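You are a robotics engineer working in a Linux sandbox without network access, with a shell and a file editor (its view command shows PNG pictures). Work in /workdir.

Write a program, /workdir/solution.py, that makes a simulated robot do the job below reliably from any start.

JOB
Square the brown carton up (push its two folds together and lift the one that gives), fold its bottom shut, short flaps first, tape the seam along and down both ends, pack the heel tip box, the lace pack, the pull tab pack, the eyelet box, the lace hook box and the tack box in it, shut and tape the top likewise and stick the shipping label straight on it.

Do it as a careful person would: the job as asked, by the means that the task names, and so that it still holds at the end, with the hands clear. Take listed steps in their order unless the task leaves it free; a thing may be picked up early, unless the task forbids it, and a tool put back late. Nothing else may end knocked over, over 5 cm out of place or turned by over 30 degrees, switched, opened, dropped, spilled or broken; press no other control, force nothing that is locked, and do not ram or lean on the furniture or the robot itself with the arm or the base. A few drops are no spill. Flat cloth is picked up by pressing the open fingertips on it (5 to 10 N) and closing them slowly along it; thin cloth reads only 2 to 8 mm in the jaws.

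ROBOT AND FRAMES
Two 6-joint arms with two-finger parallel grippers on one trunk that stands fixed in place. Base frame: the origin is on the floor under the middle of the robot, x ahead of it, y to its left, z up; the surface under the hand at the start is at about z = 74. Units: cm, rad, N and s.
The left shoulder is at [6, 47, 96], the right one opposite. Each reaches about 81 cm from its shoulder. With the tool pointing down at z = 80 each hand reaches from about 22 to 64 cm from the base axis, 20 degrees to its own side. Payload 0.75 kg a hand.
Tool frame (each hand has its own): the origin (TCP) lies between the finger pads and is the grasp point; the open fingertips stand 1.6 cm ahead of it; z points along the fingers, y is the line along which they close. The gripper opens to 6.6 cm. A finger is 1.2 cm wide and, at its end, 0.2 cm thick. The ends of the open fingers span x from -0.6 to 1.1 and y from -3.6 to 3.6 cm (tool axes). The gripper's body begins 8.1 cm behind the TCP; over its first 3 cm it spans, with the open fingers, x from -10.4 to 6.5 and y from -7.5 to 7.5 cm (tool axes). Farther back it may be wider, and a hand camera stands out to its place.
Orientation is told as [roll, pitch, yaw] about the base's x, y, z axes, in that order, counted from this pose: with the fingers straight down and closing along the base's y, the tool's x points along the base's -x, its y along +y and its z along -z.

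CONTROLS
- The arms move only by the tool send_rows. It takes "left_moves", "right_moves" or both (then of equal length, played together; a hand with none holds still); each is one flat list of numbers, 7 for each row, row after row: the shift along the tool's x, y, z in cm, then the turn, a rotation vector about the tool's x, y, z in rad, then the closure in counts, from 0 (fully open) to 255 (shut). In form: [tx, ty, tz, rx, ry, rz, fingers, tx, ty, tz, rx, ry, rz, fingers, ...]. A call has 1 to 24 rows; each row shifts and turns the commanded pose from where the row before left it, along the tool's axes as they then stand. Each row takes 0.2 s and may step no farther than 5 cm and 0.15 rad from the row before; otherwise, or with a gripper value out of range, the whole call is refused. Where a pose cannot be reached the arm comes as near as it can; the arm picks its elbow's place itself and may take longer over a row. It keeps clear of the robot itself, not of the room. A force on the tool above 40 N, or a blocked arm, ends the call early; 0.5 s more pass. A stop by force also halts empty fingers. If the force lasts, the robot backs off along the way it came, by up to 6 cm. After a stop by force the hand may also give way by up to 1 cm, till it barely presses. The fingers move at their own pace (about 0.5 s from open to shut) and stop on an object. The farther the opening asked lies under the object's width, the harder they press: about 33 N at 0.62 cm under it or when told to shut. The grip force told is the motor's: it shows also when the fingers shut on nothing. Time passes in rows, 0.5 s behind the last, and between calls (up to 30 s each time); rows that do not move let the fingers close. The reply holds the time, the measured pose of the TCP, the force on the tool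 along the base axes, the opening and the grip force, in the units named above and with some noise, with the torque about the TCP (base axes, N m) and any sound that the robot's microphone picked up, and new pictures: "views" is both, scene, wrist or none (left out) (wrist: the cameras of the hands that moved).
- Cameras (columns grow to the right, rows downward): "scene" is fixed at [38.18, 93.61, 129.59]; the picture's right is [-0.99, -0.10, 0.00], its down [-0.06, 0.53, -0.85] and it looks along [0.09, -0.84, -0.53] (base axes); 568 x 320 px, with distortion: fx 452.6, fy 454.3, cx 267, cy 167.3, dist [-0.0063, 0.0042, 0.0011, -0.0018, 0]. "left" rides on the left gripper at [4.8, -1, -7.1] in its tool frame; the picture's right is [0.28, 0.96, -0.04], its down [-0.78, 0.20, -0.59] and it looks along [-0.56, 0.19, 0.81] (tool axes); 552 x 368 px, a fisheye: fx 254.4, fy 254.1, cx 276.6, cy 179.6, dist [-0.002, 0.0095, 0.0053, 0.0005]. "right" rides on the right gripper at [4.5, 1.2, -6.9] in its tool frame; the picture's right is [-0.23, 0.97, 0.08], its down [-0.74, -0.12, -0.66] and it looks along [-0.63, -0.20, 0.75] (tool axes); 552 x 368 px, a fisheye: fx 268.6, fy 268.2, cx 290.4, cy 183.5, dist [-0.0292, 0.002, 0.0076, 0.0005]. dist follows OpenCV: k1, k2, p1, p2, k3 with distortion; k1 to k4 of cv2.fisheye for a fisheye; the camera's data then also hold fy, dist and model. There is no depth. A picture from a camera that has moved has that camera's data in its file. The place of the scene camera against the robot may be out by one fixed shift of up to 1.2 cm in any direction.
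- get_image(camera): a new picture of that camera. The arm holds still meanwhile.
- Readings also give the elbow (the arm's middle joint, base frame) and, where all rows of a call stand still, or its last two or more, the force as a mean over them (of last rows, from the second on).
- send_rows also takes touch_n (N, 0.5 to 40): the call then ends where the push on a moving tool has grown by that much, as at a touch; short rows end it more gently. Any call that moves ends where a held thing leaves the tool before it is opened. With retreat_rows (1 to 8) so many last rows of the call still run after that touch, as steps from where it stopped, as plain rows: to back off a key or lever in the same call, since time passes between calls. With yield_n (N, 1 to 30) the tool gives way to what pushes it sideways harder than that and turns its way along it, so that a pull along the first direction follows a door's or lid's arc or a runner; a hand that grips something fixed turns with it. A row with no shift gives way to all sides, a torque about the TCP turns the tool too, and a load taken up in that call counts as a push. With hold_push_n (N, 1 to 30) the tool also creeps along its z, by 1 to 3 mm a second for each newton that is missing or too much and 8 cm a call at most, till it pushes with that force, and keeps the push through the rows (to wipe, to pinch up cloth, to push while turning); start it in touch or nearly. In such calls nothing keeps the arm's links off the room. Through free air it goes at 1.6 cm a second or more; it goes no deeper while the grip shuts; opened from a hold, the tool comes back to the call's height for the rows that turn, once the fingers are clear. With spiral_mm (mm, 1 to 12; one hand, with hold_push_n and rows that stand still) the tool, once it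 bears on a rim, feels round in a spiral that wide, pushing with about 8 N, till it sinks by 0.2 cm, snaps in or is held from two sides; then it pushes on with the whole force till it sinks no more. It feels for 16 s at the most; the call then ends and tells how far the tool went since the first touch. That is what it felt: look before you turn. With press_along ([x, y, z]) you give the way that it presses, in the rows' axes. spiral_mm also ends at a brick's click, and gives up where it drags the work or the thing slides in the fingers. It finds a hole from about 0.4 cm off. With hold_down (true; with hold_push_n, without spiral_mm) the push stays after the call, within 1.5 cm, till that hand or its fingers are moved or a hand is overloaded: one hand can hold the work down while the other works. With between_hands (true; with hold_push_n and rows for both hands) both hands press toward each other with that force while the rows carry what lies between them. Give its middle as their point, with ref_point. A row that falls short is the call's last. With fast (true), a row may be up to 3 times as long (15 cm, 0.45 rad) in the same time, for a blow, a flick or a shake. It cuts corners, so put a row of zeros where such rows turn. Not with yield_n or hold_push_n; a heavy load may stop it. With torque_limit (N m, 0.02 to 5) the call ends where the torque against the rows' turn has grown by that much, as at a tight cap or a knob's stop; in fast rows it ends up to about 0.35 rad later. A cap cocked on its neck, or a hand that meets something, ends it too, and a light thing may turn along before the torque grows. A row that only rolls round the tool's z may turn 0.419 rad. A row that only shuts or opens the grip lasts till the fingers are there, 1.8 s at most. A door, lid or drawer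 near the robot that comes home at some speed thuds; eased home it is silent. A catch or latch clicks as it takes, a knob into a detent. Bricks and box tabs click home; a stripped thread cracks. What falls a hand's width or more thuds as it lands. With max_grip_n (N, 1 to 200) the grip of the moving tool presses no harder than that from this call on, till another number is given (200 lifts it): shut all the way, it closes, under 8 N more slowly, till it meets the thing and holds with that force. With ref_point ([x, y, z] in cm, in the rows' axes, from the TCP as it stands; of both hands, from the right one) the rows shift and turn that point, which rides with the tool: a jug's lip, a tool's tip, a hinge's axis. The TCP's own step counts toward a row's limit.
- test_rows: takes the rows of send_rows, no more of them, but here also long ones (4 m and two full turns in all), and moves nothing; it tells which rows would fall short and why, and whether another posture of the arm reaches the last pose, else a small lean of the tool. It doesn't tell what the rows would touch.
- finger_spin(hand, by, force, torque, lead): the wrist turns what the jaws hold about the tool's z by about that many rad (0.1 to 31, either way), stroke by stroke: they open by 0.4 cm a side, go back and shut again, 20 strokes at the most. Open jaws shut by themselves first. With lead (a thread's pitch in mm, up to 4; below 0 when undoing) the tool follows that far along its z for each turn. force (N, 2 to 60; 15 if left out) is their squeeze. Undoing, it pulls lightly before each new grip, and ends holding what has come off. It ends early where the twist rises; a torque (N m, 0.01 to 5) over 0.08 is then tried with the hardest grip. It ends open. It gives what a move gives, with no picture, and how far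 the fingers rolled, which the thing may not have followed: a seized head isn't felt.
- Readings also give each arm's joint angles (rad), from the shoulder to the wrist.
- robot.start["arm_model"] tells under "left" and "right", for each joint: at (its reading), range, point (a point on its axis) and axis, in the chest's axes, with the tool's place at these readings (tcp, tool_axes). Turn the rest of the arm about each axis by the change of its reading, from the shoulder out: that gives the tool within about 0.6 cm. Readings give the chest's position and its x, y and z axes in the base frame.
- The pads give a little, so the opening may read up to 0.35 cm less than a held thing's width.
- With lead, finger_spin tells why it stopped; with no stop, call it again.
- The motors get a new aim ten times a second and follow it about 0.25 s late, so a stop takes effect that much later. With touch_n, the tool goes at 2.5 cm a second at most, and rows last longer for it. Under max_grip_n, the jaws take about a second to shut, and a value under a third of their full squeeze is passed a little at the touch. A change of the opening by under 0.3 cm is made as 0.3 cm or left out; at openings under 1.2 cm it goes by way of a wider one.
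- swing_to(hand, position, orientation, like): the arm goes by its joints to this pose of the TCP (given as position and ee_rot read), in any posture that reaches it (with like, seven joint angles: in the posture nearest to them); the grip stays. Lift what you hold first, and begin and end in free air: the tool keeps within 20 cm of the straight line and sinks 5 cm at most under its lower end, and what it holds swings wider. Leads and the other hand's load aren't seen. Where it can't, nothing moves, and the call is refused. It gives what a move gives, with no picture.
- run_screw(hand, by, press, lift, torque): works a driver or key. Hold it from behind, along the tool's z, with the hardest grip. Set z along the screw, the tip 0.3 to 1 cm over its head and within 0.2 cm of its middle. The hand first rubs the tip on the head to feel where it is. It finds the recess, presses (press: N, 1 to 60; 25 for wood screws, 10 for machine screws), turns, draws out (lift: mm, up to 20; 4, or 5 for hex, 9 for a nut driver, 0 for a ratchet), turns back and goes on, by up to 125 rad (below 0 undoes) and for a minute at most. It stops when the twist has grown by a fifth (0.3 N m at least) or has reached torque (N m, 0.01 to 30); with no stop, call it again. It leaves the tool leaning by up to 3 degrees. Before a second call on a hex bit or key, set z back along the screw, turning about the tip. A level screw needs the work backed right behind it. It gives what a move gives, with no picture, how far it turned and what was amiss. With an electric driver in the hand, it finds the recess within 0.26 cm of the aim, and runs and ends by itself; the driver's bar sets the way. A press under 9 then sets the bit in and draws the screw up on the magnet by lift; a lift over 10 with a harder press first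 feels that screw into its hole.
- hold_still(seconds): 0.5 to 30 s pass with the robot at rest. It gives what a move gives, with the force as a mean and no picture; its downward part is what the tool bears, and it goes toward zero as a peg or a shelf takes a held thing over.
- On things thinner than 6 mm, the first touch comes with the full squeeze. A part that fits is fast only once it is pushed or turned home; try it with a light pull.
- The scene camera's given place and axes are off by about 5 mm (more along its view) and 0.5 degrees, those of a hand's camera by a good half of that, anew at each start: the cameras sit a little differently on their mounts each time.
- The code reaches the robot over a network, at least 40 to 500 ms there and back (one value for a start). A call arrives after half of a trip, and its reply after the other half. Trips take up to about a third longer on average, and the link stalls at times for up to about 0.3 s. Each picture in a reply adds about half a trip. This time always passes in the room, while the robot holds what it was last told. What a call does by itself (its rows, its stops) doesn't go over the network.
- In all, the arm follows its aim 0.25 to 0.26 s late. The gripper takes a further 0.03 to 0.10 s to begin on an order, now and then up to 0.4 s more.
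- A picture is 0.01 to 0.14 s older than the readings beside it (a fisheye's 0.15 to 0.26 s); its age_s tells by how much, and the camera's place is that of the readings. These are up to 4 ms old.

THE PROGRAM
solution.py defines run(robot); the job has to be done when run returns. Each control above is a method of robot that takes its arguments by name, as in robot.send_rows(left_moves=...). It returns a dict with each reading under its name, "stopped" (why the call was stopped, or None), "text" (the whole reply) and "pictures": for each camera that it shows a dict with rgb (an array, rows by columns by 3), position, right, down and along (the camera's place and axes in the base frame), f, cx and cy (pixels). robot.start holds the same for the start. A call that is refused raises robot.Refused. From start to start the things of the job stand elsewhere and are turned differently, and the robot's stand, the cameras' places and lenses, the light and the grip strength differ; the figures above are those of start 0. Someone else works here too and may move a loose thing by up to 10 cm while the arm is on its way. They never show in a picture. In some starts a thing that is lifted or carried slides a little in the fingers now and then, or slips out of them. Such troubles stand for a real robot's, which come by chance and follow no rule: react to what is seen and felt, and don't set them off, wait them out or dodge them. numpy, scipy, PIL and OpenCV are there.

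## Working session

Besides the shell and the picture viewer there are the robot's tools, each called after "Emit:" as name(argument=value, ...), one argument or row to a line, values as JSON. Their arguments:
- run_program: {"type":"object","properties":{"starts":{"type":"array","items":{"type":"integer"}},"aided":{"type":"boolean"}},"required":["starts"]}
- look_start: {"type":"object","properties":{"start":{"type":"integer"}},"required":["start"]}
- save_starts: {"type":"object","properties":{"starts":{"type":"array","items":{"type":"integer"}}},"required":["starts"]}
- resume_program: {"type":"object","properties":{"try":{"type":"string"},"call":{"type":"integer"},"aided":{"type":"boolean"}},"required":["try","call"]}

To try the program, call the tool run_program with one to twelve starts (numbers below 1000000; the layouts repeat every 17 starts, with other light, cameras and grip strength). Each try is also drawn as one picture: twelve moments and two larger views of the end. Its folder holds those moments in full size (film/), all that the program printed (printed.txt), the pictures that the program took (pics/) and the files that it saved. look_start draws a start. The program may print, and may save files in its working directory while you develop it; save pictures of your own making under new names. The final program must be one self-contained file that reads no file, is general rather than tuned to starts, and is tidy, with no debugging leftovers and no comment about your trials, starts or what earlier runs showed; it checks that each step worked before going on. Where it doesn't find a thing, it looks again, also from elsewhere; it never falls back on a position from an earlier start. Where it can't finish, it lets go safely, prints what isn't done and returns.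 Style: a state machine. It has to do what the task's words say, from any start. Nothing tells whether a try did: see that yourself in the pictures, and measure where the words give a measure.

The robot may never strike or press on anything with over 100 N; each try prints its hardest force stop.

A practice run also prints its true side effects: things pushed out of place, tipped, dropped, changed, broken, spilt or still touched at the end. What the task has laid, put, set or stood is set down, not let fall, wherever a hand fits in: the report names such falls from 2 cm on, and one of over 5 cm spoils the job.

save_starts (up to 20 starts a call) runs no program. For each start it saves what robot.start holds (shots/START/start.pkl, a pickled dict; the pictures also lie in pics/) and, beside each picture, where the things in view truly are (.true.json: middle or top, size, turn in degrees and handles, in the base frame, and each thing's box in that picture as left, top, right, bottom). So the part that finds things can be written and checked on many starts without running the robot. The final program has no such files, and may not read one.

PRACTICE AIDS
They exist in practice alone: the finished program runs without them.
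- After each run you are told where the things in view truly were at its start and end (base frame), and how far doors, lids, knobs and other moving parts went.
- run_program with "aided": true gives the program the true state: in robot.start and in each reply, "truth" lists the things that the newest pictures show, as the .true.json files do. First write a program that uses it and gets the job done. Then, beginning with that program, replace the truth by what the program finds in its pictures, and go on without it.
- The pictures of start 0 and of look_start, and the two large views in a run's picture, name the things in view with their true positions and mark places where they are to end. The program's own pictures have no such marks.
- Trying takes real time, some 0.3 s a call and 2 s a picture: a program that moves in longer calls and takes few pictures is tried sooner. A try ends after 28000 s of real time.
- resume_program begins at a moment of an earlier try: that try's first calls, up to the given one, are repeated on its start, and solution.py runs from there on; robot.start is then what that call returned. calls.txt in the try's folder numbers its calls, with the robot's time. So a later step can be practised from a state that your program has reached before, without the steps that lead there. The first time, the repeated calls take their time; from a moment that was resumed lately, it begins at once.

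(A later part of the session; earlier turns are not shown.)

```bash
cd /workdir && cat src/d_plan.py src/e_see.py
```

```text
FRAME = [(Pose((-10, 0, 63.3)), (30, 62, 20)), (Pose((6, 47, 88)), (7, 7, 10)), (Pose((6, -47, 88)), (7, 7, 10))]


def ball_gaps(a, ra, b, rb):
    """Least gap between two sets of balls."""
    d = (a ** 2).sum(-1)[..., None] + (b ** 2).sum(-1)[..., None, :] - 2 * a @ np.swapaxes(b, -1, -2)
    return (np.sqrt(np.maximum(d, 0)) - ra[:, None] - rb).min((-1, -2))


class Space:
    """What one arm has to keep clear of: things, the work (which its finger ends and load may touch) and the other arm."""
    LEVER = vec(55, 55, 45, 22, 24, 12)

    def __init__(self, arm, things, work=(), other=None, width=None):
        self.arm, self.other, self.width = arm, other, width
        self.things, self.work = Boxes(list(things) + FRAME), Boxes(work)

    def clearance(self, q):
        c, r = self.arm.balls(q, self.width)
        links = len(Arm.LINK_RADII)
        free = (self.things.distance(c) - r).min(-1)
        body = np.r_[FINGER_ENDS:len(r) - links - 1 - len(self.arm.load), len(r) - links - 1:len(r)]
        free = np.minimum(free, (self.work.distance(c[..., body, :]) - r[body]).min(-1))
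        free = np.minimum(free, ball_gaps(c[..., :-links - 1, :], r[:-links - 1], c[..., 2 - links:, :], r[2 - links:]))
        if self.other is not None:
            free = np.minimum(free, ball_gaps(c, r, *self.other) - 0.5)
        if self.arm.load_up is not None:
            free = np.minimum(free, 12 + 40 * (self.arm.link.sweep(q)[2] @ self.arm.load_up)[..., 2])
        return free

    def rate(self, ways, bias=0.0, margin=2.0):
        """Cost of each way (equally long lists of poses) in its better posture, and the joint angles along it."""
        link = self.arm.link
        q = link.solve(np.array([[a.p for a in way] for way in ways]), np.array([[a.R for a in way] for way in ways]))
        q = np.unwrap(q, axis=2)
        slack = link.slack(q - self.arm.offsets).min(-1)
        bend = np.abs(q[..., 4]).min(-1)
        jump = np.abs(np.diff(q[..., 3], axis=2, prepend=q[..., :1, 3])).max(-1)
        cost = bias + 30 * np.maximum(0.25 - slack, 0) ** 2 + 15 * np.maximum(0.5 - bend, 0) ** 2
        cost = cost + 0.03 * np.abs(q[:, :, 0] - self.arm.goal_q).sum(-1) + 0.1 * (q[:, :, 0, 4] < 0)
        cost[(slack < 0.03) | (bend < 0.17) | (jump > 1.3)] = np.inf
        usable = np.isfinite(cost)
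        if usable.any():
            free = self.clearance(q[usable]).min(-1)
            cost[usable] += 4 * (np.maximum(margin - free, 0) / margin) ** 2 + 20 * np.maximum(-free, 0)
        best, each = cost.argmin(0), np.arange(len(ways))
        return cost[best, each], q[best, each]

    def route(self, start, end, margin=2.0):
        """Postures that lead from start to end through free air."""
        ends = self.clearance(np.array([start, end]))
        span = lambda a, b: np.linalg.norm((a - b) * self.LEVER, axis=-1)

        def reached(a, b):
            line = np.linspace(a, b, int(span(a, b) / 1.2) + 2)
            need = np.minimum(ends[0] + 0.04 * span(line, start), ends[1] + 0.04 * span(line, end)) - 0.15
            blocked = np.flatnonzero(self.clearance(line) < np.minimum(need, margin))
            return (line[max(blocked[0] - 2, 0)], False) if len(blocked) else (b, True)

        def branch(tree, i):
            return [] if i < 0 else branch(tree, tree[1][i]) + [tree[0][i]]

        def grow(tree, toward):
            i = int(span(np.array(tree[0]), toward).argmin())
            q, whole = reached(tree[0][i], toward)
            tree[0].append(q)
            tree[1].append(i)
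            return q, whole

        if reached(start, end)[1]:
            return [end]
        chance = np.random.default_rng(0)
        low = np.maximum(Linkage.LOW + 0.2, (-0.9, -1.2, 0.7, -3, -1.6, -3))
        high = np.minimum(Linkage.HIGH - 0.2, (1.7, 1.0, 2.7, 3, 1.9, 3))
        trees, found = (([start], [-1]), ([end], [-1])), []
        for n in range(900):
            spread = vec(0.4, 0.4, 0.4, 0.6, 0.6, 0.8) * min(0.5 + n / 60, 2.5)
            toward = start + (end - start) * chance.uniform(0, 1) + spread * (chance.normal(size=6) - (0, 0.7, 0.2, 0, 0, 0))
            if grow(trees[1 - n % 2], grow(trees[n % 2], np.clip(toward, low, high))[0])[1]:
                path = branch(trees[0], len(trees[0][0]) - 1) + branch(trees[1], len(trees[1][0]) - 1)[-2::-1]
                found.append(self.shorten(path, lambda a, b: reached(a, b)[1]))
            if len(found) >= 4 or (found and n > 100):
                return min(found, key=lambda path: span(np.array(path[1:]), np.array(path[:-1])).sum())[1:]
        raise Setback("the %s arm finds no free way" % self.arm.side)

    @staticmethod
    def shorten(path, open_between):
        for _ in range(3):
            i = 1
            while i < len(path) - 1:
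                if open_between(path[i - 1], path[i + 1]):
                    del path[i]
                    continue
                nearer = 0.7 * path[i] + 0.15 * (path[i - 1] + path[i + 1])
                if open_between(path[i - 1], nearer) and open_between(nearer, path[i + 1]):
                    path[i] = nearer
                i += 1
        return path


class Plan:
    """A way (a list of poses) for one hand or for each of the two, with the joint angles along it and what it costs."""

    def __init__(self, cost, ways, angles, choice=0, width=6.6):
        self.cost, self.ways, self.angles, self.choice, self.width = cost, ways, angles, choice, width

    def __lt__(self, other):
        return self.cost < other.cost

    def join(self, other, width):
        """This plan played together with one for the other hand."""
        angles = {**self.angles, **other.angles}
        apart = ball_gaps(*(part for arm, q in angles.items() for part in arm.balls(q, width))).min()
        crowding = max(2.5 - apart, 0) ** 2 + 20 * max(0.5 - apart, 0)
        return Plan(self.cost + other.cost + crowding, {**self.ways, **other.ways}, angles, self.choice, width)


# Tints: red and blue against green, and how far they may stray in strength and in hue.
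CARDBOARD, PAPER, GREY = (0.16, -0.28, 0.17, 0.11), (0.01, -0.02, 0.16, 0.12), (-0.02, -0.03, 0.13, 0.1)
RED, TAPE = (0.72, -0.09, 0.36, 0.2), (0.33, -0.57, 0.22, 0.14)
ITEMS = {"heel tip box": ((7.08, 5.06, 3.54), (0.04, -0.68, 0.36, 0.13)), "lace pack": ((8.59, 4.03, 2.52), (-0.46, -0.32, 0.32, 0.12)),
         "pull tab pack": ((7.58, 4.03, 2.23), (0.2, 0.43, 0.3, 0.14)), "eyelet box": ((6.08, 4.56, 3.03), (-0.4, 0.36, 0.36, 0.16)),
         "lace hook box": ((5.56, 4.56, 3.03), PAPER), "tack box": ((5.56, 4.05, 2.83), RED)}


class Eye:
    """What is known of one camera beyond its data: how it truly sits, and its colour cast."""

    def __init__(self, arm=None):
        self.arm = arm
        self.mount = np.zeros(6)
        self.cast = np.zeros(2, np.float32)


class View(Camera):
    """A picture as the program uses it: with the posture it was taken in and what of the robot is in it."""
    COARSE = 4

    def __init__(self, data, eye, arms):
        super().__init__(data)
        self.eye, self.given = eye, self.pose
        if eye.arm:
            self.reading = eye.arm.reading
            self.given = eye.arm.link.frames(self.reading)[2].inv() * self.pose
        self.place()
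        self.colour = cv2.GaussianBlur(self.rgb.astype(np.float32), (0, 0), 0.7)
        self.cover = self.robot_depth(arms)

    def place(self):
        arm, mount = self.eye.arm, self.eye.mount
        self.pose = Pose(self.given.p + mount[:3], turn(mount[3:]) @ self.given.R)
        if arm:
            self.pose = arm.link.frames(self.reading + arm.offsets)[2] * self.pose

    def robot_depth(self, arms):
        """How far the camera sees, on a coarse grid, before it meets the robot or the rim of its lens."""
        grid = np.mgrid[:self.h:self.COARSE, :self.w:self.COARSE][::-1].transpose(1, 2, 0)
        rays = self.rays(grid.reshape(-1, 2))
        depth = np.minimum(Boxes(FRAME).depths(self.pose.p, rays).min(0), 999)
        for arm in arms:
            middles, radii = arm.balls(arm.q, loaded=False)
            away = np.linalg.norm(middles - self.pose.p, axis=1)
            along = rays @ (middles - self.pose.p).T
            hit = (along > 0) & (away ** 2 - along ** 2 < (radii + 0.008 * away) ** 2) & (away > radii + 1.5)
            depth = np.minimum(depth, np.where(hit, along - radii, 999).min(1))
        depth = depth.reshape(grid.shape[:2]) * (cv2.blur(self.colour.max(2), (9, 9))[::self.COARSE, ::self.COARSE] > 9)
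        return cv2.erode(depth.astype(np.float32), np.ones((3, 3)))

    def hide(self, boxes):
        """Leave out what lies behind a thing."""
        grid = np.mgrid[:self.h:self.COARSE, :self.w:self.COARSE][::-1].reshape(2, -1).T
        self.cover = np.minimum(self.cover, boxes.depths(self.pose.p, self.rays(grid)).min(0).reshape(self.cover.shape) + 1.5)

    def shows(self, points, pixels=None):
        """Which of the points are in the picture and not behind the robot."""
        pixels = self.project(points) if pixels is None else pixels
        cell = np.clip((pixels / self.COARSE + 0.5).astype(int), 0, np.subtract(self.cover.shape[::-1], 1))
        line = points - self.pose.p
        away = np.linalg.norm(line, axis=-1)
        inside = (pixels > 1).all(-1) & (pixels < (self.w - 2, self.h - 2)).all(-1) & (line @ self.pose.R[:, 2] > 0.3 * away)
        return inside & (self.cover[cell[..., 1], cell[..., 0]] > away)

    def hues(self, colours):
        """Red and blue against green, as logarithms, without the camera's cast."""
        logs = np.log(colours + 0.1 * colours.max(-1, keepdims=True) + 3)
        return logs[..., ::2] - logs[..., 1:2] - self.eye.cast

    def likeness(self, colours, tint):
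        """How much each colour is like a tint, from 0 to 1."""
        red, blue, along, across = tint
        way = unit((red, blue))
        off = (self.hues(colours) - (red, blue)) @ np.array([way / along, way[::-1] * (1, -1) / across]).T
        like = 1 / (1 + (off ** 2).sum(-1) ** 2)
        return like * np.clip(colours.max(-1) / 60 - 2.9, 0, 1) if tint is PAPER else like

    def edges(self, pixels, normals, outline, reach, tint):
        """Across each contour point, how far out the thing ends in the picture, and how plainly."""
        steps = np.arange(-reach - 3, reach + 3.1, 0.5)
        line = sample(self.colour, pixels[:, None] + normals[:, None] * steps[:, None])
        like = self.likeness(line, tint)
        change = np.linalg.norm(line[:, 8:-4] - line[:, 4:-8], axis=2) / (np.linalg.norm(line[:, 6:-6], axis=2) + 30)
        inner, outer = like[:, :-12], like[:, 12:]
        plain = np.sqrt(change) * inner * (1 - 0.8 * outer * outline[:, None] * (reach > 5 and tint is not GREY))
        at = (plain * (1 - 0.3 * (steps[6:-6] / reach) ** 2)).argmax(1)
        each = np.arange(len(at))
        near = line[each[:, None], at[:, None] + np.arange(13)]
        slope = np.maximum((np.diff(near, axis=1) * (near[:, -1:] - near[:, :1])).sum(2), 0) ** 2
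        return steps[at + 6] + slope @ np.arange(-2.75, 3, 0.5) / (slope.sum(1) + 1e-9), plain[each, at]


class Fit:
    """Adjusts numbers until the contours of the boxes that they describe lie on the edges in the pictures."""
    PLAIN = 0.16

    def __init__(self, views, shape, start, spread, tint, spacing=0.8, slip=1.5):
        self.views, self.shape, self.tint, self.spacing, self.slip = views, shape, tint, spacing, slip
        self.start, self.spread = np.array(start, float), np.array(spread, float)
        self.x = self.start.copy()
        self.shifts = np.zeros((len(views), 2))

    def marks(self, boxes, reach):
        """For each picture the contour points, their normals, the edge pixels found for them and how plain those are."""
        for view, shift in zip(self.views, self.shifts):
            index, local, pixels, normals, behind = boxes.contour(view, self.spacing)
            seen = view.shows(boxes.place(index, local), pixels) & (behind > (1.5 if reach < 6 else 99))
            index, local, pixels, normals = index[seen], local[seen], pixels[seen] + shift, normals[seen]
            out, plain = view.edges(pixels, normals, np.isinf(behind[seen]), reach, self.tint) if seen.any() else np.zeros((2, 0))
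            yield index, local / boxes.half[index], normals, pixels + normals * out[:, None], plain

    def misses(self, x, marks):
        boxes = self.shape(x)
        return np.concatenate([((view.project(boxes.place(index, share * boxes.half[index])) - found) * normals).sum(1)
                               for view, (index, share, normals, found, _) in zip(self.views, marks)])

    def scan(self, i, values):
        """Set one of the numbers to the value at which the edges bear the contours out best."""
        support = []
        for self.x[i] in values:
            marks = list(self.marks(self.shape(self.x), 3))
            plain = np.concatenate([mark[4] for mark in marks])
            support.append((np.minimum(plain / self.PLAIN / 2, 1) / (1 + (self.misses(self.x, marks) / 2) ** 4) - 0.45).sum())
        self.x[i] = values[np.argmax(support - ((values - self.start[i]) / self.spread[i]) ** 2 / 2)]

    def run(self, *reaches):
        n = len(self.x)
        for reach in reaches:
            marks = list(self.marks(self.shape(self.x), reach))
            miss = self.misses(self.x, marks)
            plain = np.concatenate([mark[4] for mark in marks]) > self.PLAIN
            slopes = np.array([(self.misses(self.x + nudge, marks) - miss) * 100 for nudge in np.diag(self.spread) / 100]).T
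            slopes = np.hstack([slopes, block_diag(*(mark[2] * self.slip for mark in marks))])
            was = np.r_[(self.x - self.start) / self.spread, 0 * self.shifts.ravel()]
            step, scale = np.r_[np.zeros(n), self.shifts.ravel() / self.slip], max(0.6, reach / 5)
            for _ in range(8):
                weighted = slopes.T * (plain / (scale ** 2 + (miss + slopes @ step) ** 2) / 4)
                step = np.linalg.solve(weighted @ slopes + np.eye(len(step)), -weighted @ miss - was)
            self.x = self.x + step[:n] * self.spread
            self.shifts = step[n:].reshape(-1, 2) * self.slip
            self.left = miss + slopes @ step
            self.points = len(miss)
            self.share = (plain & (np.abs(self.left) < 1.5)).sum() / (self.points + 10)
        self.shape(self.x)
        return self


def plan_grid(middle, span, cell, yaw=0.0):
    """A square grid of level points round a middle, its rows along the yaw."""
    steps = np.arange(-round(span / cell), round(span / cell) + 1) * cell
    return Pose(middle, rz(yaw))(np.stack([*np.meshgrid(steps, steps), np.zeros((len(steps),) * 2)], -1))


def plan_view(views, grid, tint):
    """How much each point of a grid has a tint, as a mean over the pictures in which the nearer ones count more."""
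    total, weight = 0, 0.02
    for view in views:
        pixels = view.project(grid)
        share = view.shows(grid, pixels) * (40 / np.linalg.norm(grid - view.pose.p, axis=-1)) ** 2
        total, weight = total + share * view.likeness(sample(view.colour, pixels), tint), weight + share
    return (total / weight).astype(np.float32)


def oblong(half, middle=(0, 0)):
    return lambda xy: (np.abs(xy - middle[:2]) - half[:2]).max(-1)


def matches(grid, yaws, size, *layers, count=1):
    """The best unlike poses, with scores, in which shapes are filled and their rims are not; a layer is (plan, shape, rim)."""
    cell = norm(grid[0, 1] - grid[0, 0])
    yaws = np.radians(yaws)
    scores = np.zeros((len(yaws), *grid.shape[:2]), np.float32)
    for score, yaw in zip(scores, yaws):
        for plan, shape, rim in layers:
            out = shape(plan_grid((0, 0, 0), size, cell, -yaw)[..., :2])
            inside = np.clip(0.5 - out / cell, 0, 1)
            around = np.clip(0.5 - (out - rim) / cell, 0, 1) - inside
            score += cv2.filter2D(plan, -1, np.float32(inside / inside.sum() - around / around.sum()), borderType=cv2.BORDER_REPLICATE)
    found = []
    for _ in range(count):
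        k, i, j = np.unravel_index(scores.argmax(), scores.shape)
        found.append((scores[k, i, j], Pose(grid[i, j], rz(yaws[k]))))
        alike = np.abs(wrap(yaws - yaws[k], len(yaws) * (yaws[1] - yaws[0]))) < 0.8
        scores[alike[:, None, None] & (np.linalg.norm(grid - grid[i, j], axis=2) < size / 2)] = -9
    return found


def locate(views, parts, tint, guesses, doubt, reaches=(12, 6, 3, 3), spacing=0.4):
    """The best fit of a level thing from scored guesses, with doubts in x, y, z, yaw and scale: how sure, pose, scale."""
    found = []
    for score, guess in guesses:
        place = lambda x: Pose(guess.p + x[:3], rz(x[3]) @ guess.R)
        shape = lambda x: Boxes((place(x) * Pose(part.p * x[4], part.R), np.multiply(half, x[4])) for part, half in parts)
        fit = Fit(views, shape, (0, 0, 0, 0, 1), doubt, tint, spacing, 0.8).run(*reaches)
        found.append((fit.share + score / 2 - abs(fit.x[4] - 1), fit.share, place(fit.x), fit.x[4]))
    return max(found, key=lambda entry: entry[0])[1:]


def filled(plan, cells):
    return cv2.morphologyEx(plan, cv2.MORPH_CLOSE, np.ones((cells, cells)))


def find_flat_carton(views, table):
    grid = plan_grid((50, 5, table), 45, 1.0)
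    plan = plan_view(views, grid, (*CARDBOARD[:2], 0.22, 0.18))
    score, pose = matches(grid, range(-180, 0, 4), 31, (plan, oblong(((LONG + SHORT) / 2, RIM[FRONT] + FLAP)), 4))[0]
    return score, vec(*pose(-SHORT / 2, 0, 0)[:2], yaw_of(pose), table)


def edge_tint(name):
    """The tint of an item in the shade too."""
    return GREY if ITEMS[name][1] is PAPER else ITEMS[name][1]


def find_item(views, name, near, span, scale=1.0, tint=None):
    """An item on the level of a place and within a span of it; its pose is that of its lower face."""
    half = vec(*ITEMS[name][0]) * scale / 2
    grid = plan_grid(near + UP * 2 * half[2], span + 5, 0.2)
    plan = plan_view(views, grid, tint or ITEMS[name][1])
    face, words = (filled(plan, 5), oblong(half), 0.8), (1.5 * (filled(plan, 5) - plan), oblong(half * (0.75, 0.6, 1)), 0.8)
    guesses = [(score, pose.moved(-2 * half * UP)) for score, pose in matches(grid, range(0, 180, 6), 6, face, words, count=4)]
    return locate(views, [(Pose(half * UP), half)], edge_tint(name), guesses, (0.5, 0.5, 0.3, 0.1, 0.03))


def find_gun(views, near, span):
    grid = plan_grid(near + UP * 5, span + 12, 0.4)
    handle = oblong(GUN_RED[0][1], GUN_RED[0][0].p - ROLL_AXLE)
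    shape = lambda xy: np.minimum(np.linalg.norm(xy, axis=-1) - HUB, handle(xy))
    guesses = matches(grid, range(0, 360, 6), 21, (plan_view(views, grid, RED), shape, 1.5), count=2)
    return locate(views, GUN_RED, RED, [(score, pose * Pose(-ROLL_AXLE - UP * 2.1)) for score, pose in guesses], (1, 1, 0.3, 0.1, 0.001))


def find_label(views, near, span):
    grid = plan_grid(near, span + 8, 0.3)
    guesses = matches(grid, range(-90, 90, 6), 9, (filled(plan_view(views, grid, PAPER), 7), oblong(LABEL), 1.2), count=3)
    return locate(views, [(Pose(), LABEL)], PAPER, guesses, (1, 1, 0.3, 0.1, 0.005))


def find_leaflet(views, table, table_tint):
    grid = plan_grid((72, 5, table), 55, 1.0)
    plan = plan_view(views, grid, GREY) - plan_view(views, grid, table_tint)
    guesses = matches(grid, range(-60, 60, 4), 26, (plan / 2, oblong((3, LEAFLET[0][1][1]), vec(3, 0)), 3), count=3)
    return locate(views, LEAFLET, GREY, guesses, (2, 2, 0.2, 0.1, 0.02), (20, 10, 5, 3), 1.5)


def find_board(views, table):
    grid = plan_grid((52, 25, table + BOARD[2] * 2), 45, 0.7)
    load = sum(plan_view(views, grid + UP * 2, ITEMS[name][1]) for name in ("heel tip box", "pull tab pack"))
    guesses = matches(grid, range(0, 180, 6), 20, (filled(plan_view(views, grid, GREY), 11), oblong(BOARD), 2.5), (6 * load, oblong(BOARD), 2.5), count=4)
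    return locate(views, [(Pose(-BOARD * UP), BOARD)], GREY, guesses, (1.5, 1.5, 0.2, 0.1, 0.04), (20, 10, 5, 3), 1.0)


def find_table_top(views, carton, table):
    """The tint of the table round the flat carton, and the outline of what has that tint."""
    middle = vec(*carton.middle()[:2], table)
    grid = plan_grid(middle, 70, 1.0)
    ring = grid[np.abs(carton.boxes().distance(grid) - 3) < 1.5][None]
    tint = (*np.median(np.vstack([view.hues(sample(view.colour, view.project(ring)))[view.shows(ring)] for view in views]), 0), 0.2, 0.1)
    top = cv2.morphologyEx(plan_view(views, grid, tint), cv2.MORPH_OPEN, np.ones((4, 4))) > 0.5
    return tint, cv2.convexHull(np.float32(grid[top][:, :2]))


def calibrate(views, eyes, guess):
    """Find the joints' offsets and the cameras' true places and casts from pictures of the flat carton."""
    def shape(x):
        for eye, numbers in zip(eyes, x[4:].reshape(-1, 12)):
            eye.mount = numbers[:6]
            if eye.arm:
                eye.arm.offsets = numbers[6:]
        for view in views:
            view.place()
        return carton_boxes(lying(*x[:4]), FLAT)

    card = plan_grid(Carton(lying(*guess), FLAT).middle(), 9, 1.0)
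    spread = [3, 3, 0.1, 1]
    for eye in eyes:
        hues = np.vstack([view.hues(sample(view.colour, view.project(card)))[view.shows(card)] for view in views if view.eye is eye])
        if len(hues) > 50:
            eye.cast = eye.cast + np.median(hues, 0) - CARDBOARD[:2]
        spread += [*np.repeat((0.25, 0.005) if eye.arm else (0.8, 0.01), 3), 0.03, 0.015, 0.015, 0.05, 0.04, 0.05]
    return Fit(views, shape, np.r_[guess, np.zeros(12 * len(eyes))], spread, CARDBOARD, 1.0, 0.5).run(45, 30, 15, 6, 3, 3)


def fit_carton(views, expected, taped, shift=(0, 0, 0)):
    """The fit of a carton that is about as expected, and that carton; taped are the ends that are known to be shut."""
    def carton(x):
        seen = Carton(expected.pose, x[3], expected.folds).at(*x[:3])
        seen.upper_folds()[:] = x[4:]
        return seen

    loose = expected.stands() and expected.upper_end() not in taped
    spread = [4, 4, 0.3, 0.02 if taped or expected.corner < 0.2 else 0.25] + [0.3 if loose else 0.02] * 4
    start = np.r_[expected.site() + shift, expected.corner, expected.upper_folds()]
    fit = Fit(views, lambda x: carton(x).boxes(), start, spread, CARDBOARD, 0.8, 1.0).run(50, 35, 20, 10, 6)
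    for i in range(4, 8) if loose else ():
        fit.scan(i, np.radians(np.arange(-12, 112, 4)))
    return fit.run(5, 3, 3), carton(fit.x)
```

```bash
cd /workdir && cat src/f_work.py exp/dev.py dry.py
```

```text
class Worker(Body):
    """The arms in the room: what stands where, and planned moves among it."""
    LIMIT = 14

    def __init__(self, robot):
        super().__init__(robot)
        self.table = 74.0
        self.outline = None
        self.carton = None
        self.things = {}

    def other(self, arm):
        return self.right if arm is self.left else self.left

    def space(self, arm, touch=(), without=(), width=None, other=None, extra=()):
        """The room for one arm, with the other one in a posture; the parts of the carton go by their numbers."""
        groups = dict(self.things, extra=extra, table=[(Pose((60, 0, self.table - 10)), (60, 90, 10))])
        groups.update({k: [part] for k, part in enumerate(self.carton.boxes().parts if self.carton else ())})
        named = lambda name, names: name in names or (isinstance(name, int) and "carton" in names)
        parts = lambda touched: [part for name, group in groups.items() for part in group
                                 if not named(name, without) and named(name, touch) == touched]
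        return Space(arm, parts(False), parts(True), None if other is None else self.other(arm).balls(other), width)

    def rated(self, arm, ways, bias=0.0, margin=2.0, **room):
        cost, q = self.space(arm, **room).rate(ways, np.asarray(bias), margin)
        return [Plan(cost[i], {arm: way}, {arm: q[i]}, i, room.get("width")) for i, way in enumerate(ways)]

    def plan(self, arm, ways, bias=0.0, **room):
        """The best of these ways for one hand."""
        return min(self.rated(arm, ways, bias, **room))

    def plan_both(self, ways, bias=0.0, arms=None, **room):
        """The best of these ways for both hands, each a list of pairs of poses."""
        first, second = (self.rated(arm, [[pair[i] for pair in way] for way in ways], np.divide(bias, 2), **room)
                         for i, arm in enumerate(arms or self.arms.values()))
        return self.best_together(zip(first, second), room["width"])

    def plan_each(self, ways, **room):
        """The best way for each hand out of its own, such that the two keep apart."""
        return self.best_together(itertools.product(*(sorted(self.rated(arm, own, **room))[:20] for arm, own in ways.items())), room["width"])

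    @staticmethod
    def best_together(pairs, width):
        best = Plan(math.inf, {}, {})
        for first, second in sorted(pairs, key=lambda pair: pair[0].cost + pair[1].cost):
            if first.cost + second.cost < best.cost:
                best = min(best, first.join(second, width))
        return best

    def begin(self, plan, *grips, pace=4.0):
        """Bring the hands to where a plan begins, and a hand that has no part in it out of the way."""
        if plan.cost > self.LIMIT:
            raise Setback("the hands have no room to work")
        for arm, q in plan.angles.items():
            idle = self.other(arm)
            if idle not in plan.angles and ball_gaps(*arm.balls(q), *idle.balls(idle.goal_q)).min() < 5:
                self.park(idle)
        self.travel({arm: q[0] for arm, q in plan.angles.items()}, *grips, pace=pace)

    def follow(self, plan, first, last=None, **options):
        self.go({arm: way[first:last] for arm, way in plan.ways.items()}, **options)

    def go(self, ways, **options):
        if not self.move(ways, **options):
            raise Setback(self.reply["stopped"] or "a pose is out of reach")

    def wait(self, seconds):
        self.take(self.robot.hold_still(seconds=seconds))

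    def set_grip(self, arms, grip, **options):
        self.go({arm: [(None, grip), None, None] for arm in arms}, **options)

    def travel(self, goals, *grips, pace=4.0):
        """Bring arms to their postures through free air, and set their fingers on the way."""
        grips = dict(zip(goals, itertools.cycle(grips or [arm.grip for arm in goals])))

        def route(arm, other):
            space = self.space(arm, width=max(arm.width, 6.6 * (1 - grips[arm] / 255)), other=other)
            return [arm.goal_q] + space.route(arm.goal_q, goals[arm])

        def swept(arm, path):
            middles, radii = arm.balls(np.vstack([np.linspace(a, b, 8) for a, b in zip(path, path[1:])]), 6.6)
            return middles[:, ::2].reshape(-1, 3), np.tile(radii[::2], len(middles))

        def arrives(paths):
            ways = {arm: [(stage, grips[arm]) for q in path[1:] for stage in (q, None)] for arm, path in paths.items()}
            self.go(ways, pace=pace)
            for arm in paths:
                if np.abs(arm.q - goals[arm]).max() > 0.15:
                    self.anchor(arm)
                    raise Setback("the %s arm does not get through" % arm.side)

        room = lambda arm: ball_gaps(*arm.balls(goals[arm]), *self.other(arm).balls(self.other(arm).goal_q))
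        order = sorted(goals, key=room, reverse=True)
        if len(goals) == 2:
            paths = {arm: route(arm, None) for arm in goals}
            if ball_gaps(*swept(self.left, paths[self.left]), *swept(self.right, paths[self.right])) > 5:
                return arrives(paths)
            if room(order[0]) < 2:
                self.park(order[1])
        for arm in order:
            arrives({arm: route(arm, self.other(arm).goal_q)})

    def park(self, *arms):
        self.travel({arm: arm.link.postures(Pose(arm.link.shoulder * (1, 0.9, 1) + (30, 0, 8), aim(0, 90)))[0] for arm in arms})


class Watcher(Worker):
    """Looking: where to look from, and what the pictures tell of the room."""

    def __init__(self, robot):
        super().__init__(robot)
        self.eyes = {"left": Eye(self.left), "right": Eye(self.right), "scene": Eye()}
        self.taped = set()

    def pictures(self, *names):
        return [View(self.robot.get_image(camera=name)["pictures"][name], self.eyes[name], self.arms.values()) for name in names]

    def glances(self, arm, target, away, dips=(25, 40, 55, 70, 85), other=None):
        """Postures in which the hand's camera has a free view of a place: their costs, angles and lines of sight."""
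        s = arm.link.sign
        gaze, eye = axes(vec(-0.27, -0.13 * s, 0.95), x=vec(1, 0, 0)).T, vec(4.65, 1.1 * s, -7)
        lines = [aim(heading, dip) for dip in dips for heading in np.arange(0, 360, 22 / math.cos(rad(min(dip, 76))))]
        frames = [(line @ rz(roll), away * far) for line in lines for roll in np.arange(10) * math.pi / 5 for far in (0.85, 1, 1.25)]
        sight, far = np.array([R[:, 2] for R, _ in frames]), np.array([d for _, d in frames])
        space = self.space(arm, width=6.6, other=self.other(arm).goal_q if other is None else other)
        cost, q = space.rate([[Pose(target - R[:, 2] * d - R @ gaze @ eye, R @ gaze)] for R, d in frames], 2 * np.abs(far / away - 1), 4.0)
        between = target - sight[:, None] * (far[:, None] * np.linspace(0.2, 1, 6))[..., None]
        cost += 3 * (ball_gaps(between, np.full(6, 3.0), *space.other) < 0)
        return cost, q[:, 0], sight

    def look(self, *wishes):
        """Pictures by the hands' cameras; a wish is (arm, place, about how far from it, about what line of sight)."""
        goals = {}
        for arm, target, away, sight in wishes:
            other = goals.get(self.other(arm), self.other(arm).goal_q * (len(wishes) == 1))
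            cost, q, lines = self.glances(arm, np.asarray(target, float), away, other=other)
            cost += 8 * (1 - lines @ unit(sight)) + 0.15 * np.abs(q - arm.goal_q).sum(1)
            if cost.min() > 25:
                raise Setback("the %s hand finds no place to look from" % arm.side)
            goals[arm] = q[cost.argmin()]
        self.travel(goals, OPEN)
        return self.pictures(*(arm.side for arm in goals))

    def look_round(self, arm, target, count=8):
        """Pictures of a place from postures that are as unlike as can be."""
        self.park(self.other(arm))
        cost, q, _ = self.glances(arm, target, 33, (40, 55, 70, 85))
        q, chosen, views = q[cost < max(2.0, np.sort(cost)[20])], [arm.goal_q], []
        for _ in range(count):
            chosen.append(q[np.min([np.linalg.norm((q - c) * (2, 2, 2, 1, 1.3, 0.6), axis=1) for c in chosen], 0).argmax()])
        del chosen[0]
        while chosen:
            self.travel({arm: chosen.pop(int(np.argmin([np.abs(c - arm.goal_q).sum() for c in chosen])))})
            views += self.pictures(arm.side)
        return views

    def search(self, name, arm, place, away, finder, views=()):
        """Find a thing in the pictures at hand, or else in new ones of a place and from round about it. Gives its pose and scale."""
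        views = list(views)
        for x, y in [(0, 0)] * (1 + bool(views)) + [(-1, -1), (1, 1), (-1, 1), (1, -1)]:
            if views:
                sure, pose, scale = finder(views, 11 + 6 * abs(x))
                print("   search", name, sure, pose.p)
                if sure > 0.45:
                    return pose, scale
            views += self.look((arm, np.add(place, (7 * x, 7 * y, 0)), away * (1 + abs(x) / 4), (0.3 * x, 0.3 * y, -1)))
            views[-1].hide(self.carton.boxes())
        raise Setback("the %s is not to be found" % name)

    def confirm(self, name, arm, pose, parts, tint):
        """Make sure that a thing has not been moved while the hand was on its way to it."""
        sure, seen, _ = locate(self.pictures(arm.side), parts, tint, [(0, pose)], (0.5, 0.5, 0.2, 0.1, 0.001))
        print("   confirm", name, sure, seen.p - pose.p, yaw_of(seen) - yaw_of(pose))
        if sure < 0.25 or norm(seen(parts[0][0].p) - pose(parts[0][0].p)) > 0.7:
            raise Setback("the %s is no longer where it was" % name)

    def see_carton(self, *others, views=()):
        """Find the carton anew, about as it is believed to be or else as one of the others. Gives the pictures."""
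        views, expected = list(views), (self.carton, *others)
        for swing in (0, 35):
            if swing or not views:
                views += self.look(*((arm, self.carton.middle(), 36 + swing / 5, aim(arm.link.sign * (45 + swing), 50 + swing / 2)[:, 2])
                                     for arm in self.arms.values() if not len(arm.load))) + self.pictures("scene")
            shifts = itertools.product((-7, 0, 7), (-7, 0, 7), (-0.35, 0.35)) if swing else [(0, 0, 0)]
            fit, carton = max((fit_carton(views, carton, self.taped, shift) for shift in shifts for carton in expected),
                              key=lambda found: found[0].share)
            print("   carton share", fit.share, fit.shifts.ravel())
            if fit.share > (0.45 if swing else 0.6):
                self.carton = carton
                return views
        raise Setback("the carton is not to be made out")

    def confirm_carton(self):
        """Make sure that the carton has not been moved while the hands were on their way."""
        for names in (["scene"], SIDES):
            fit = Fit(self.pictures(*names), lambda x: self.carton.at(*x).boxes(), self.carton.site(), (0.2, 0.2, 0.02), CARDBOARD, slip=0.7)
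            print("   confirm carton", fit.run(5, 3).share, fit.points)
            if fit.share > 0.45:
                return
        raise Setback("the carton is no longer where it was")


np.set_printoptions(suppress=True, precision=2, linewidth=200)
import traceback, time, pickle, builtins, base64, zlib, sys, copy
def print(*a):
    with open('out.txt','a') as f: builtins.print(*a,file=f)
def enc(o):
    if isinstance(o,dict): return {k:enc(v) for k,v in o.items()}
    if type(o) in (list,tuple): return type(o)(enc(v) for v in o)
    if type(o).__name__ in globals() and hasattr(o,'__dict__'): return {'@':type(o).__name__,'d':enc(o.__dict__)}
    return o
def dec(o):
    if isinstance(o,dict):
        if '@' in o:
            x=object.__new__(globals()[o['@']]); x.__dict__.update(dec(o['d'])); return x
        return {k:dec(v) for k,v in o.items()}
    if type(o) in (list,tuple): return type(o)(dec(v) for v in o)
    return o
class Spy:
    def __init__(s,robot): s._r=robot; s.n=0; s.Refused=robot.Refused; s.start=dict(robot.start); s.hook=None; s.before=None
    def __getattr__(s,name):
        def call(**k):
            if s.before: s.before()
            s.n+=1
            r=getattr(s._r,name)(**k)
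            if s.hook: s.hook(name,r)
            return r
        return call
class Stop(Exception): pass
class Dev(Job):
    until=None
    def __init__(s, robot):
        spy=Spy(robot); s.T={}; s._fresh={}; s._states={}; s._pics=[]; s._calls=[]; s.v={}; s.off=np.zeros(3); s.state=None; s._t=time.time()
        res=globals().get('RESUME')
        if res:
            st=dec(pickle.loads(zlib.decompress(base64.b64decode(res)))); spy.start={**st['reply'],**spy.start}
            spy.start.setdefault('arm_model',{k:{'point':[0,[6,y,0]]} for k,y in zip(SIDES,(47,-47))})
        Job.__init__(s,spy); spy.hook=s.hook
        if res:
            spy.n=st.pop('n'); st.pop('reply'); arms=st.pop('arms'); eyes=st.pop('eyes'); s.__dict__.update(st)
            for k in SIDES: s.arms[k].__dict__.update(arms[k].__dict__)
            for k,e in s.eyes.items(): e.mount,e.cast=eyes[k].mount,eyes[k].cast
            s.survey=getattr(s,s.state)
        else: s.hook('start',spy.start)
    def enter(s,state):
        s.state=state.__name__; s.snap(); print('== %s #%d t%.0f real%.0f cpu%.0f'%(s.state,s.robot.n,s.reply.get('t',0),time.time()-s._t,time.process_time()))
        if s.until and s.until(s): raise Stop()
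        return state()
    def report(s,state,e):
        print('!! #%d'%s.robot.n,state.__name__,str(e)[:150],[(f.name,f.lineno) for f in traceback.extract_tb(e.__traceback__)][2:]); s.show('at')
    def begin(s,plan,*g,**k):
        print('   #%d begin %s cost %.1f choice %s'%(s.robot.n,traceback.extract_stack()[-2].name,plan.cost,plan.choice),[a.side[0] for a in plan.ways]); return Job.begin(s,plan,*g,**k)
    def shift(s,plan,there):
        print('   shift to',there.site()*(1,1,57.3)); return Job.shift(s,plan,there)
    def see_carton(s,*o,**k):
        e=s.carton
        try: return Job.see_carton(s,*o,**k)
        finally:
            c=s.carton; t=s.true_carton()
            for n,c in(('meant',e),('seen ',c),('TRUE ',t)):
                if c: print('      ',n,describe(c))
    def take_stock(s):
        if 'brown carton' in s.T and not s.off.any(): s.off=s.carton.boxes().p[0]-s.T['brown carton']['centre']; print('   off',s.off)
        return Job.take_stock(s)
    def see_grasp(s):
        Job.see_grasp(s); g=s._fresh.get('red tape gun')
        if g: G=(s.right.pose*s.grasp.inv()).inv(); print('       TRUE gun',G(g['centre']+s.off)-(-14.13,5.05,0),G(g['handles'][0]+s.off)-(-23.5,3.3,0))
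    def snap(s):
        st={k:v for k,v in s.__dict__.items() if k[0]!='_' and k not in('robot','left','right','reply','views','survey','until','carried')}
        st.update(n=s.robot.n,reply={k:v for k,v in s.reply.items() if k not in('pictures','truth')})
        s._states[s.robot.n]=zlib.compress(pickle.dumps(enc(st)))
    def hook(s,name,r):
        if r.get('truth') and r.get('pictures'):
            for t in r['truth']: s.T[t['name']]=t; s._fresh[t['name']]=t
        for c,p in (r.get('pictures') or {}).items():
            p=dict(p); p['rgb']=cv2.imencode('.png',np.asarray(p['rgb'],np.uint8))[1].tobytes()
            s._pics.append(dict(n=s.robot.n,cam=c,data=p,truth=r.get('truth'),arms=enc(s.arms),eye=(s.eyes[c].mount,s.eyes[c].cast),carton=copy.deepcopy(enc(s.carton)),table=s.table,things=enc(s.things),taped=set(s.taped),off=s.off,grasp=enc(s.grasp),scale=s.scale,tag=[f.name for f in traceback.extract_stack()[-11:-2]]))
        if name!='get_image':
            if name!='start': s._fresh={}
            s._calls.append((s.robot.n,name,r.get('stopped'),r.get('t'),[f.name for f in traceback.extract_stack()[-8:-4]],{k:(a.link.frames(joints_read(r,k)+a.offsets)[2](0,0,TIP),a.goal(0,0,TIP),r[k+'_contact_force'],r[k+'_width']) for k,a in s.arms.items() if k+'_contact_force' in r}))
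            for l in r.get('text','').split('\n'):
                if l and not l.startswith(('t:','left_','right_','chest','truth','pictures','taken')) and 'joints allow' not in l and 'stops so far' not in l: print('   TXT',s.robot.n,l[:160])
    def show(s,tag,sides=SIDES):
        for k in sides:
            a=s.arms[k]; m=a.pose; g=a.goal
            print(f"   #{s.robot.n} {tag} {k[0]} tip{m(0,0,TIP).round(1)} e{m.p-g.p} F{a.force.round()} w{a.width}")
    def pic(s,*cams):
        for c in cams: s.robot.get_image(camera=c)
    def true_carton(s):
        return true_carton(s._fresh,s.T,s.off,s.carton)
    def note(s,tag,cams=('scene',),sides=SIDES):
        s.show(tag,sides); s.pic(*cams); c=s.true_carton()
        if c: print('    TRUE',describe(c))
    def why(s,arm,way,**room):
        sp=s.space(arm,**room); q=arm.link.solve(np.array([a.p for a in way]),np.array([a.R for a in way])); q=np.unwrap(q,axis=1)
        print(arm.side,'cost',sp.rate([way])[0],'stretch',np.round([arm.link.stretch(p) for p in way]))
        for k in (0,1): print('   slack',arm.link.slack(q[k]-arm.offsets),'bend',q[k,:,4].round(1))
        print('   free',sp.clearance(q[0]).round(1))
    def save(s):
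        s.snap()
        pickle.dump(s._pics,open('pics.pkl','wb')); pickle.dump(s._calls,open('calls.pkl','wb')); pickle.dump(s._states,open('states.pkl','wb'))
WALLS=('front','right','back','left')
PARTS=['brown carton']+['brown carton %s wall'%w for w in WALLS[1:]]+['brown carton %s %s flap'%(w,e) for e in('bottom','top') for w in WALLS]
def describe(c):
    return "(%.1f %.1f %.1f) yaw %.1f up %.2f corner %.1f"%(*c.middle(),math.degrees(yaw_of(c.pose)),c.pose.R[2,2],math.degrees(c.corner))+f" {np.degrees(c.upper_folds()).round().astype(int)}"
def true_carton(F,T,shift,prior=None):
    corner=prior.corner if prior else rad(2)
    for k in (1,2,3):
        if PARTS[k] in F: corner=rad(F[PARTS[k]]['now'] if k!=2 else 180-F[PARTS[k]]['now'])
    c=Carton(Pose(),corner,[rad(T[n]['now']) if n in T else 0 for n in PARTS[4:]]); B=c.boxes(); a=[];b=[]
    for k,n in enumerate(PARTS):
        if n in F:
            a.append(B.p[k]); b.append(F[n]['centre']+shift)
            if k>=4: a.append(flap_frame(wall_frames(c.pose,corner)[k%4],k%4,BOTTOM if k<8 else TOP,0).p); b.append(F[n]['pivot']+shift)
    if len(a)<3: return None
    a=np.array(a); b=np.array(b)
    if np.linalg.svd(a-a.mean(0))[1][1]<2: return None
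    R=Rotation.align_vectors(b-b.mean(0),a-a.mean(0))[0].as_matrix(); c.pose=Pose(b.mean(0)-R@a.mean(0),R)
    return c
def run(robot):
    d=Dev(robot)
    try: main(d)
    except Stop: pass
    except Exception:
        e=sys.exc_info(); print('FAIL',repr(e[1])[:200],[(f.name,f.lineno) for f in traceback.extract_tb(e[2])][1:])
    print('END #%d t%.0f real%.0f'%(d.robot.n,d.reply.get('t',0),time.time()-d._t)); d.save()
"""dry.py layouts... : whole job without simulator, vision replaced by the belief"""
import sys,os
sys.path.insert(0,'/workdir/tmp'); os.makedirs('/workdir/tmp/dry',exist_ok=True); os.chdir('/workdir/tmp/dry')
import L; from L import *
LAY=pickle.load(open('/workdir/tmp/layouts.pkl','rb')); FOUND=pickle.load(open('/workdir/tmp/found.pkl','rb'))
def world(k):
    class Fake:
        class Refused(Exception): pass
        start=pickle.load(open('/workdir/shots/%s/start.pkl'%max(k,1),'rb'))
        def __getattr__(s,name):
            def call(**kw):
                r=dict(D.reply); r.update(stopped=None,text='',pictures={},truth=None); r['t']+=0.8+kw.get('seconds',0)+max(len(kw.get(a+'_moves',())) for a in SIDES)/35
                for side,a in D.arms.items():
                    r[side+'_joint angles']=list(np.insert(a.goal_q-a.offsets,2,0)); r[side+'_width']=round(max(6.6*(1-a.grip/255),{'tape':2*(side=='right'),'pack':4.5*(side=='left')}.get(D.state,0)),2)
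                    if D.state=='square_up': r[side+'_joint angles'][0]-=0.02
                return r
            return call
    class Dry(Dev):
        TRIES=1
        def nothing(s,*a,**k): return []
        show=snap=see_carton=confirm=confirm_carton=see_grasp=tape_seen=pictures=nothing
        def search(s,name,*a): return {'tape gun':s.gun,'shipping label':s.label}.get(name) or s.things[name][0][0].ahead(-s.half_of(name)[2]),1
        def see_inside(s,name): s.packed[name]=s.slot(name); return True
    D=Dry(Fake()); T=LAY[k]; c=T['brown carton']; D.table=c['foot_top_z'][0]; D.carton=Carton(lying(*c['centre'][:2],rad(c['yaw']),D.table),FLAT)
    P=lambda n,d=0:Pose(T[n]['centre'],rz(rad(T[n]['yaw']+d)))
    D.outline=FOUND[k]['hull']; lf=dec(FOUND[k]['leaf']); D.things['leaflet']=[(lf*p*Pose((3,0,0)),np.add(h,(3,0,0))) for p,h in LEAFLET]
    D.things['board']=[(P('spares board'),np.array(T['spares board']['size'])/2)]; D.note_gun(P('red tape gun')*Pose((14.13,-5.05,0))); D.note_label(P('shipping label',90))
    D.scale=T['lace pack']['size'][0]/8.59
    for n in ITEMS: D.note_item(n,P(n).ahead(-D.half_of(n)[2]))
    D.survey=D.square_up; return D
if __name__=='__main__':
    for k in map(int,sys.argv[1:]):
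        print('#### layout',k); world(k).run()
```

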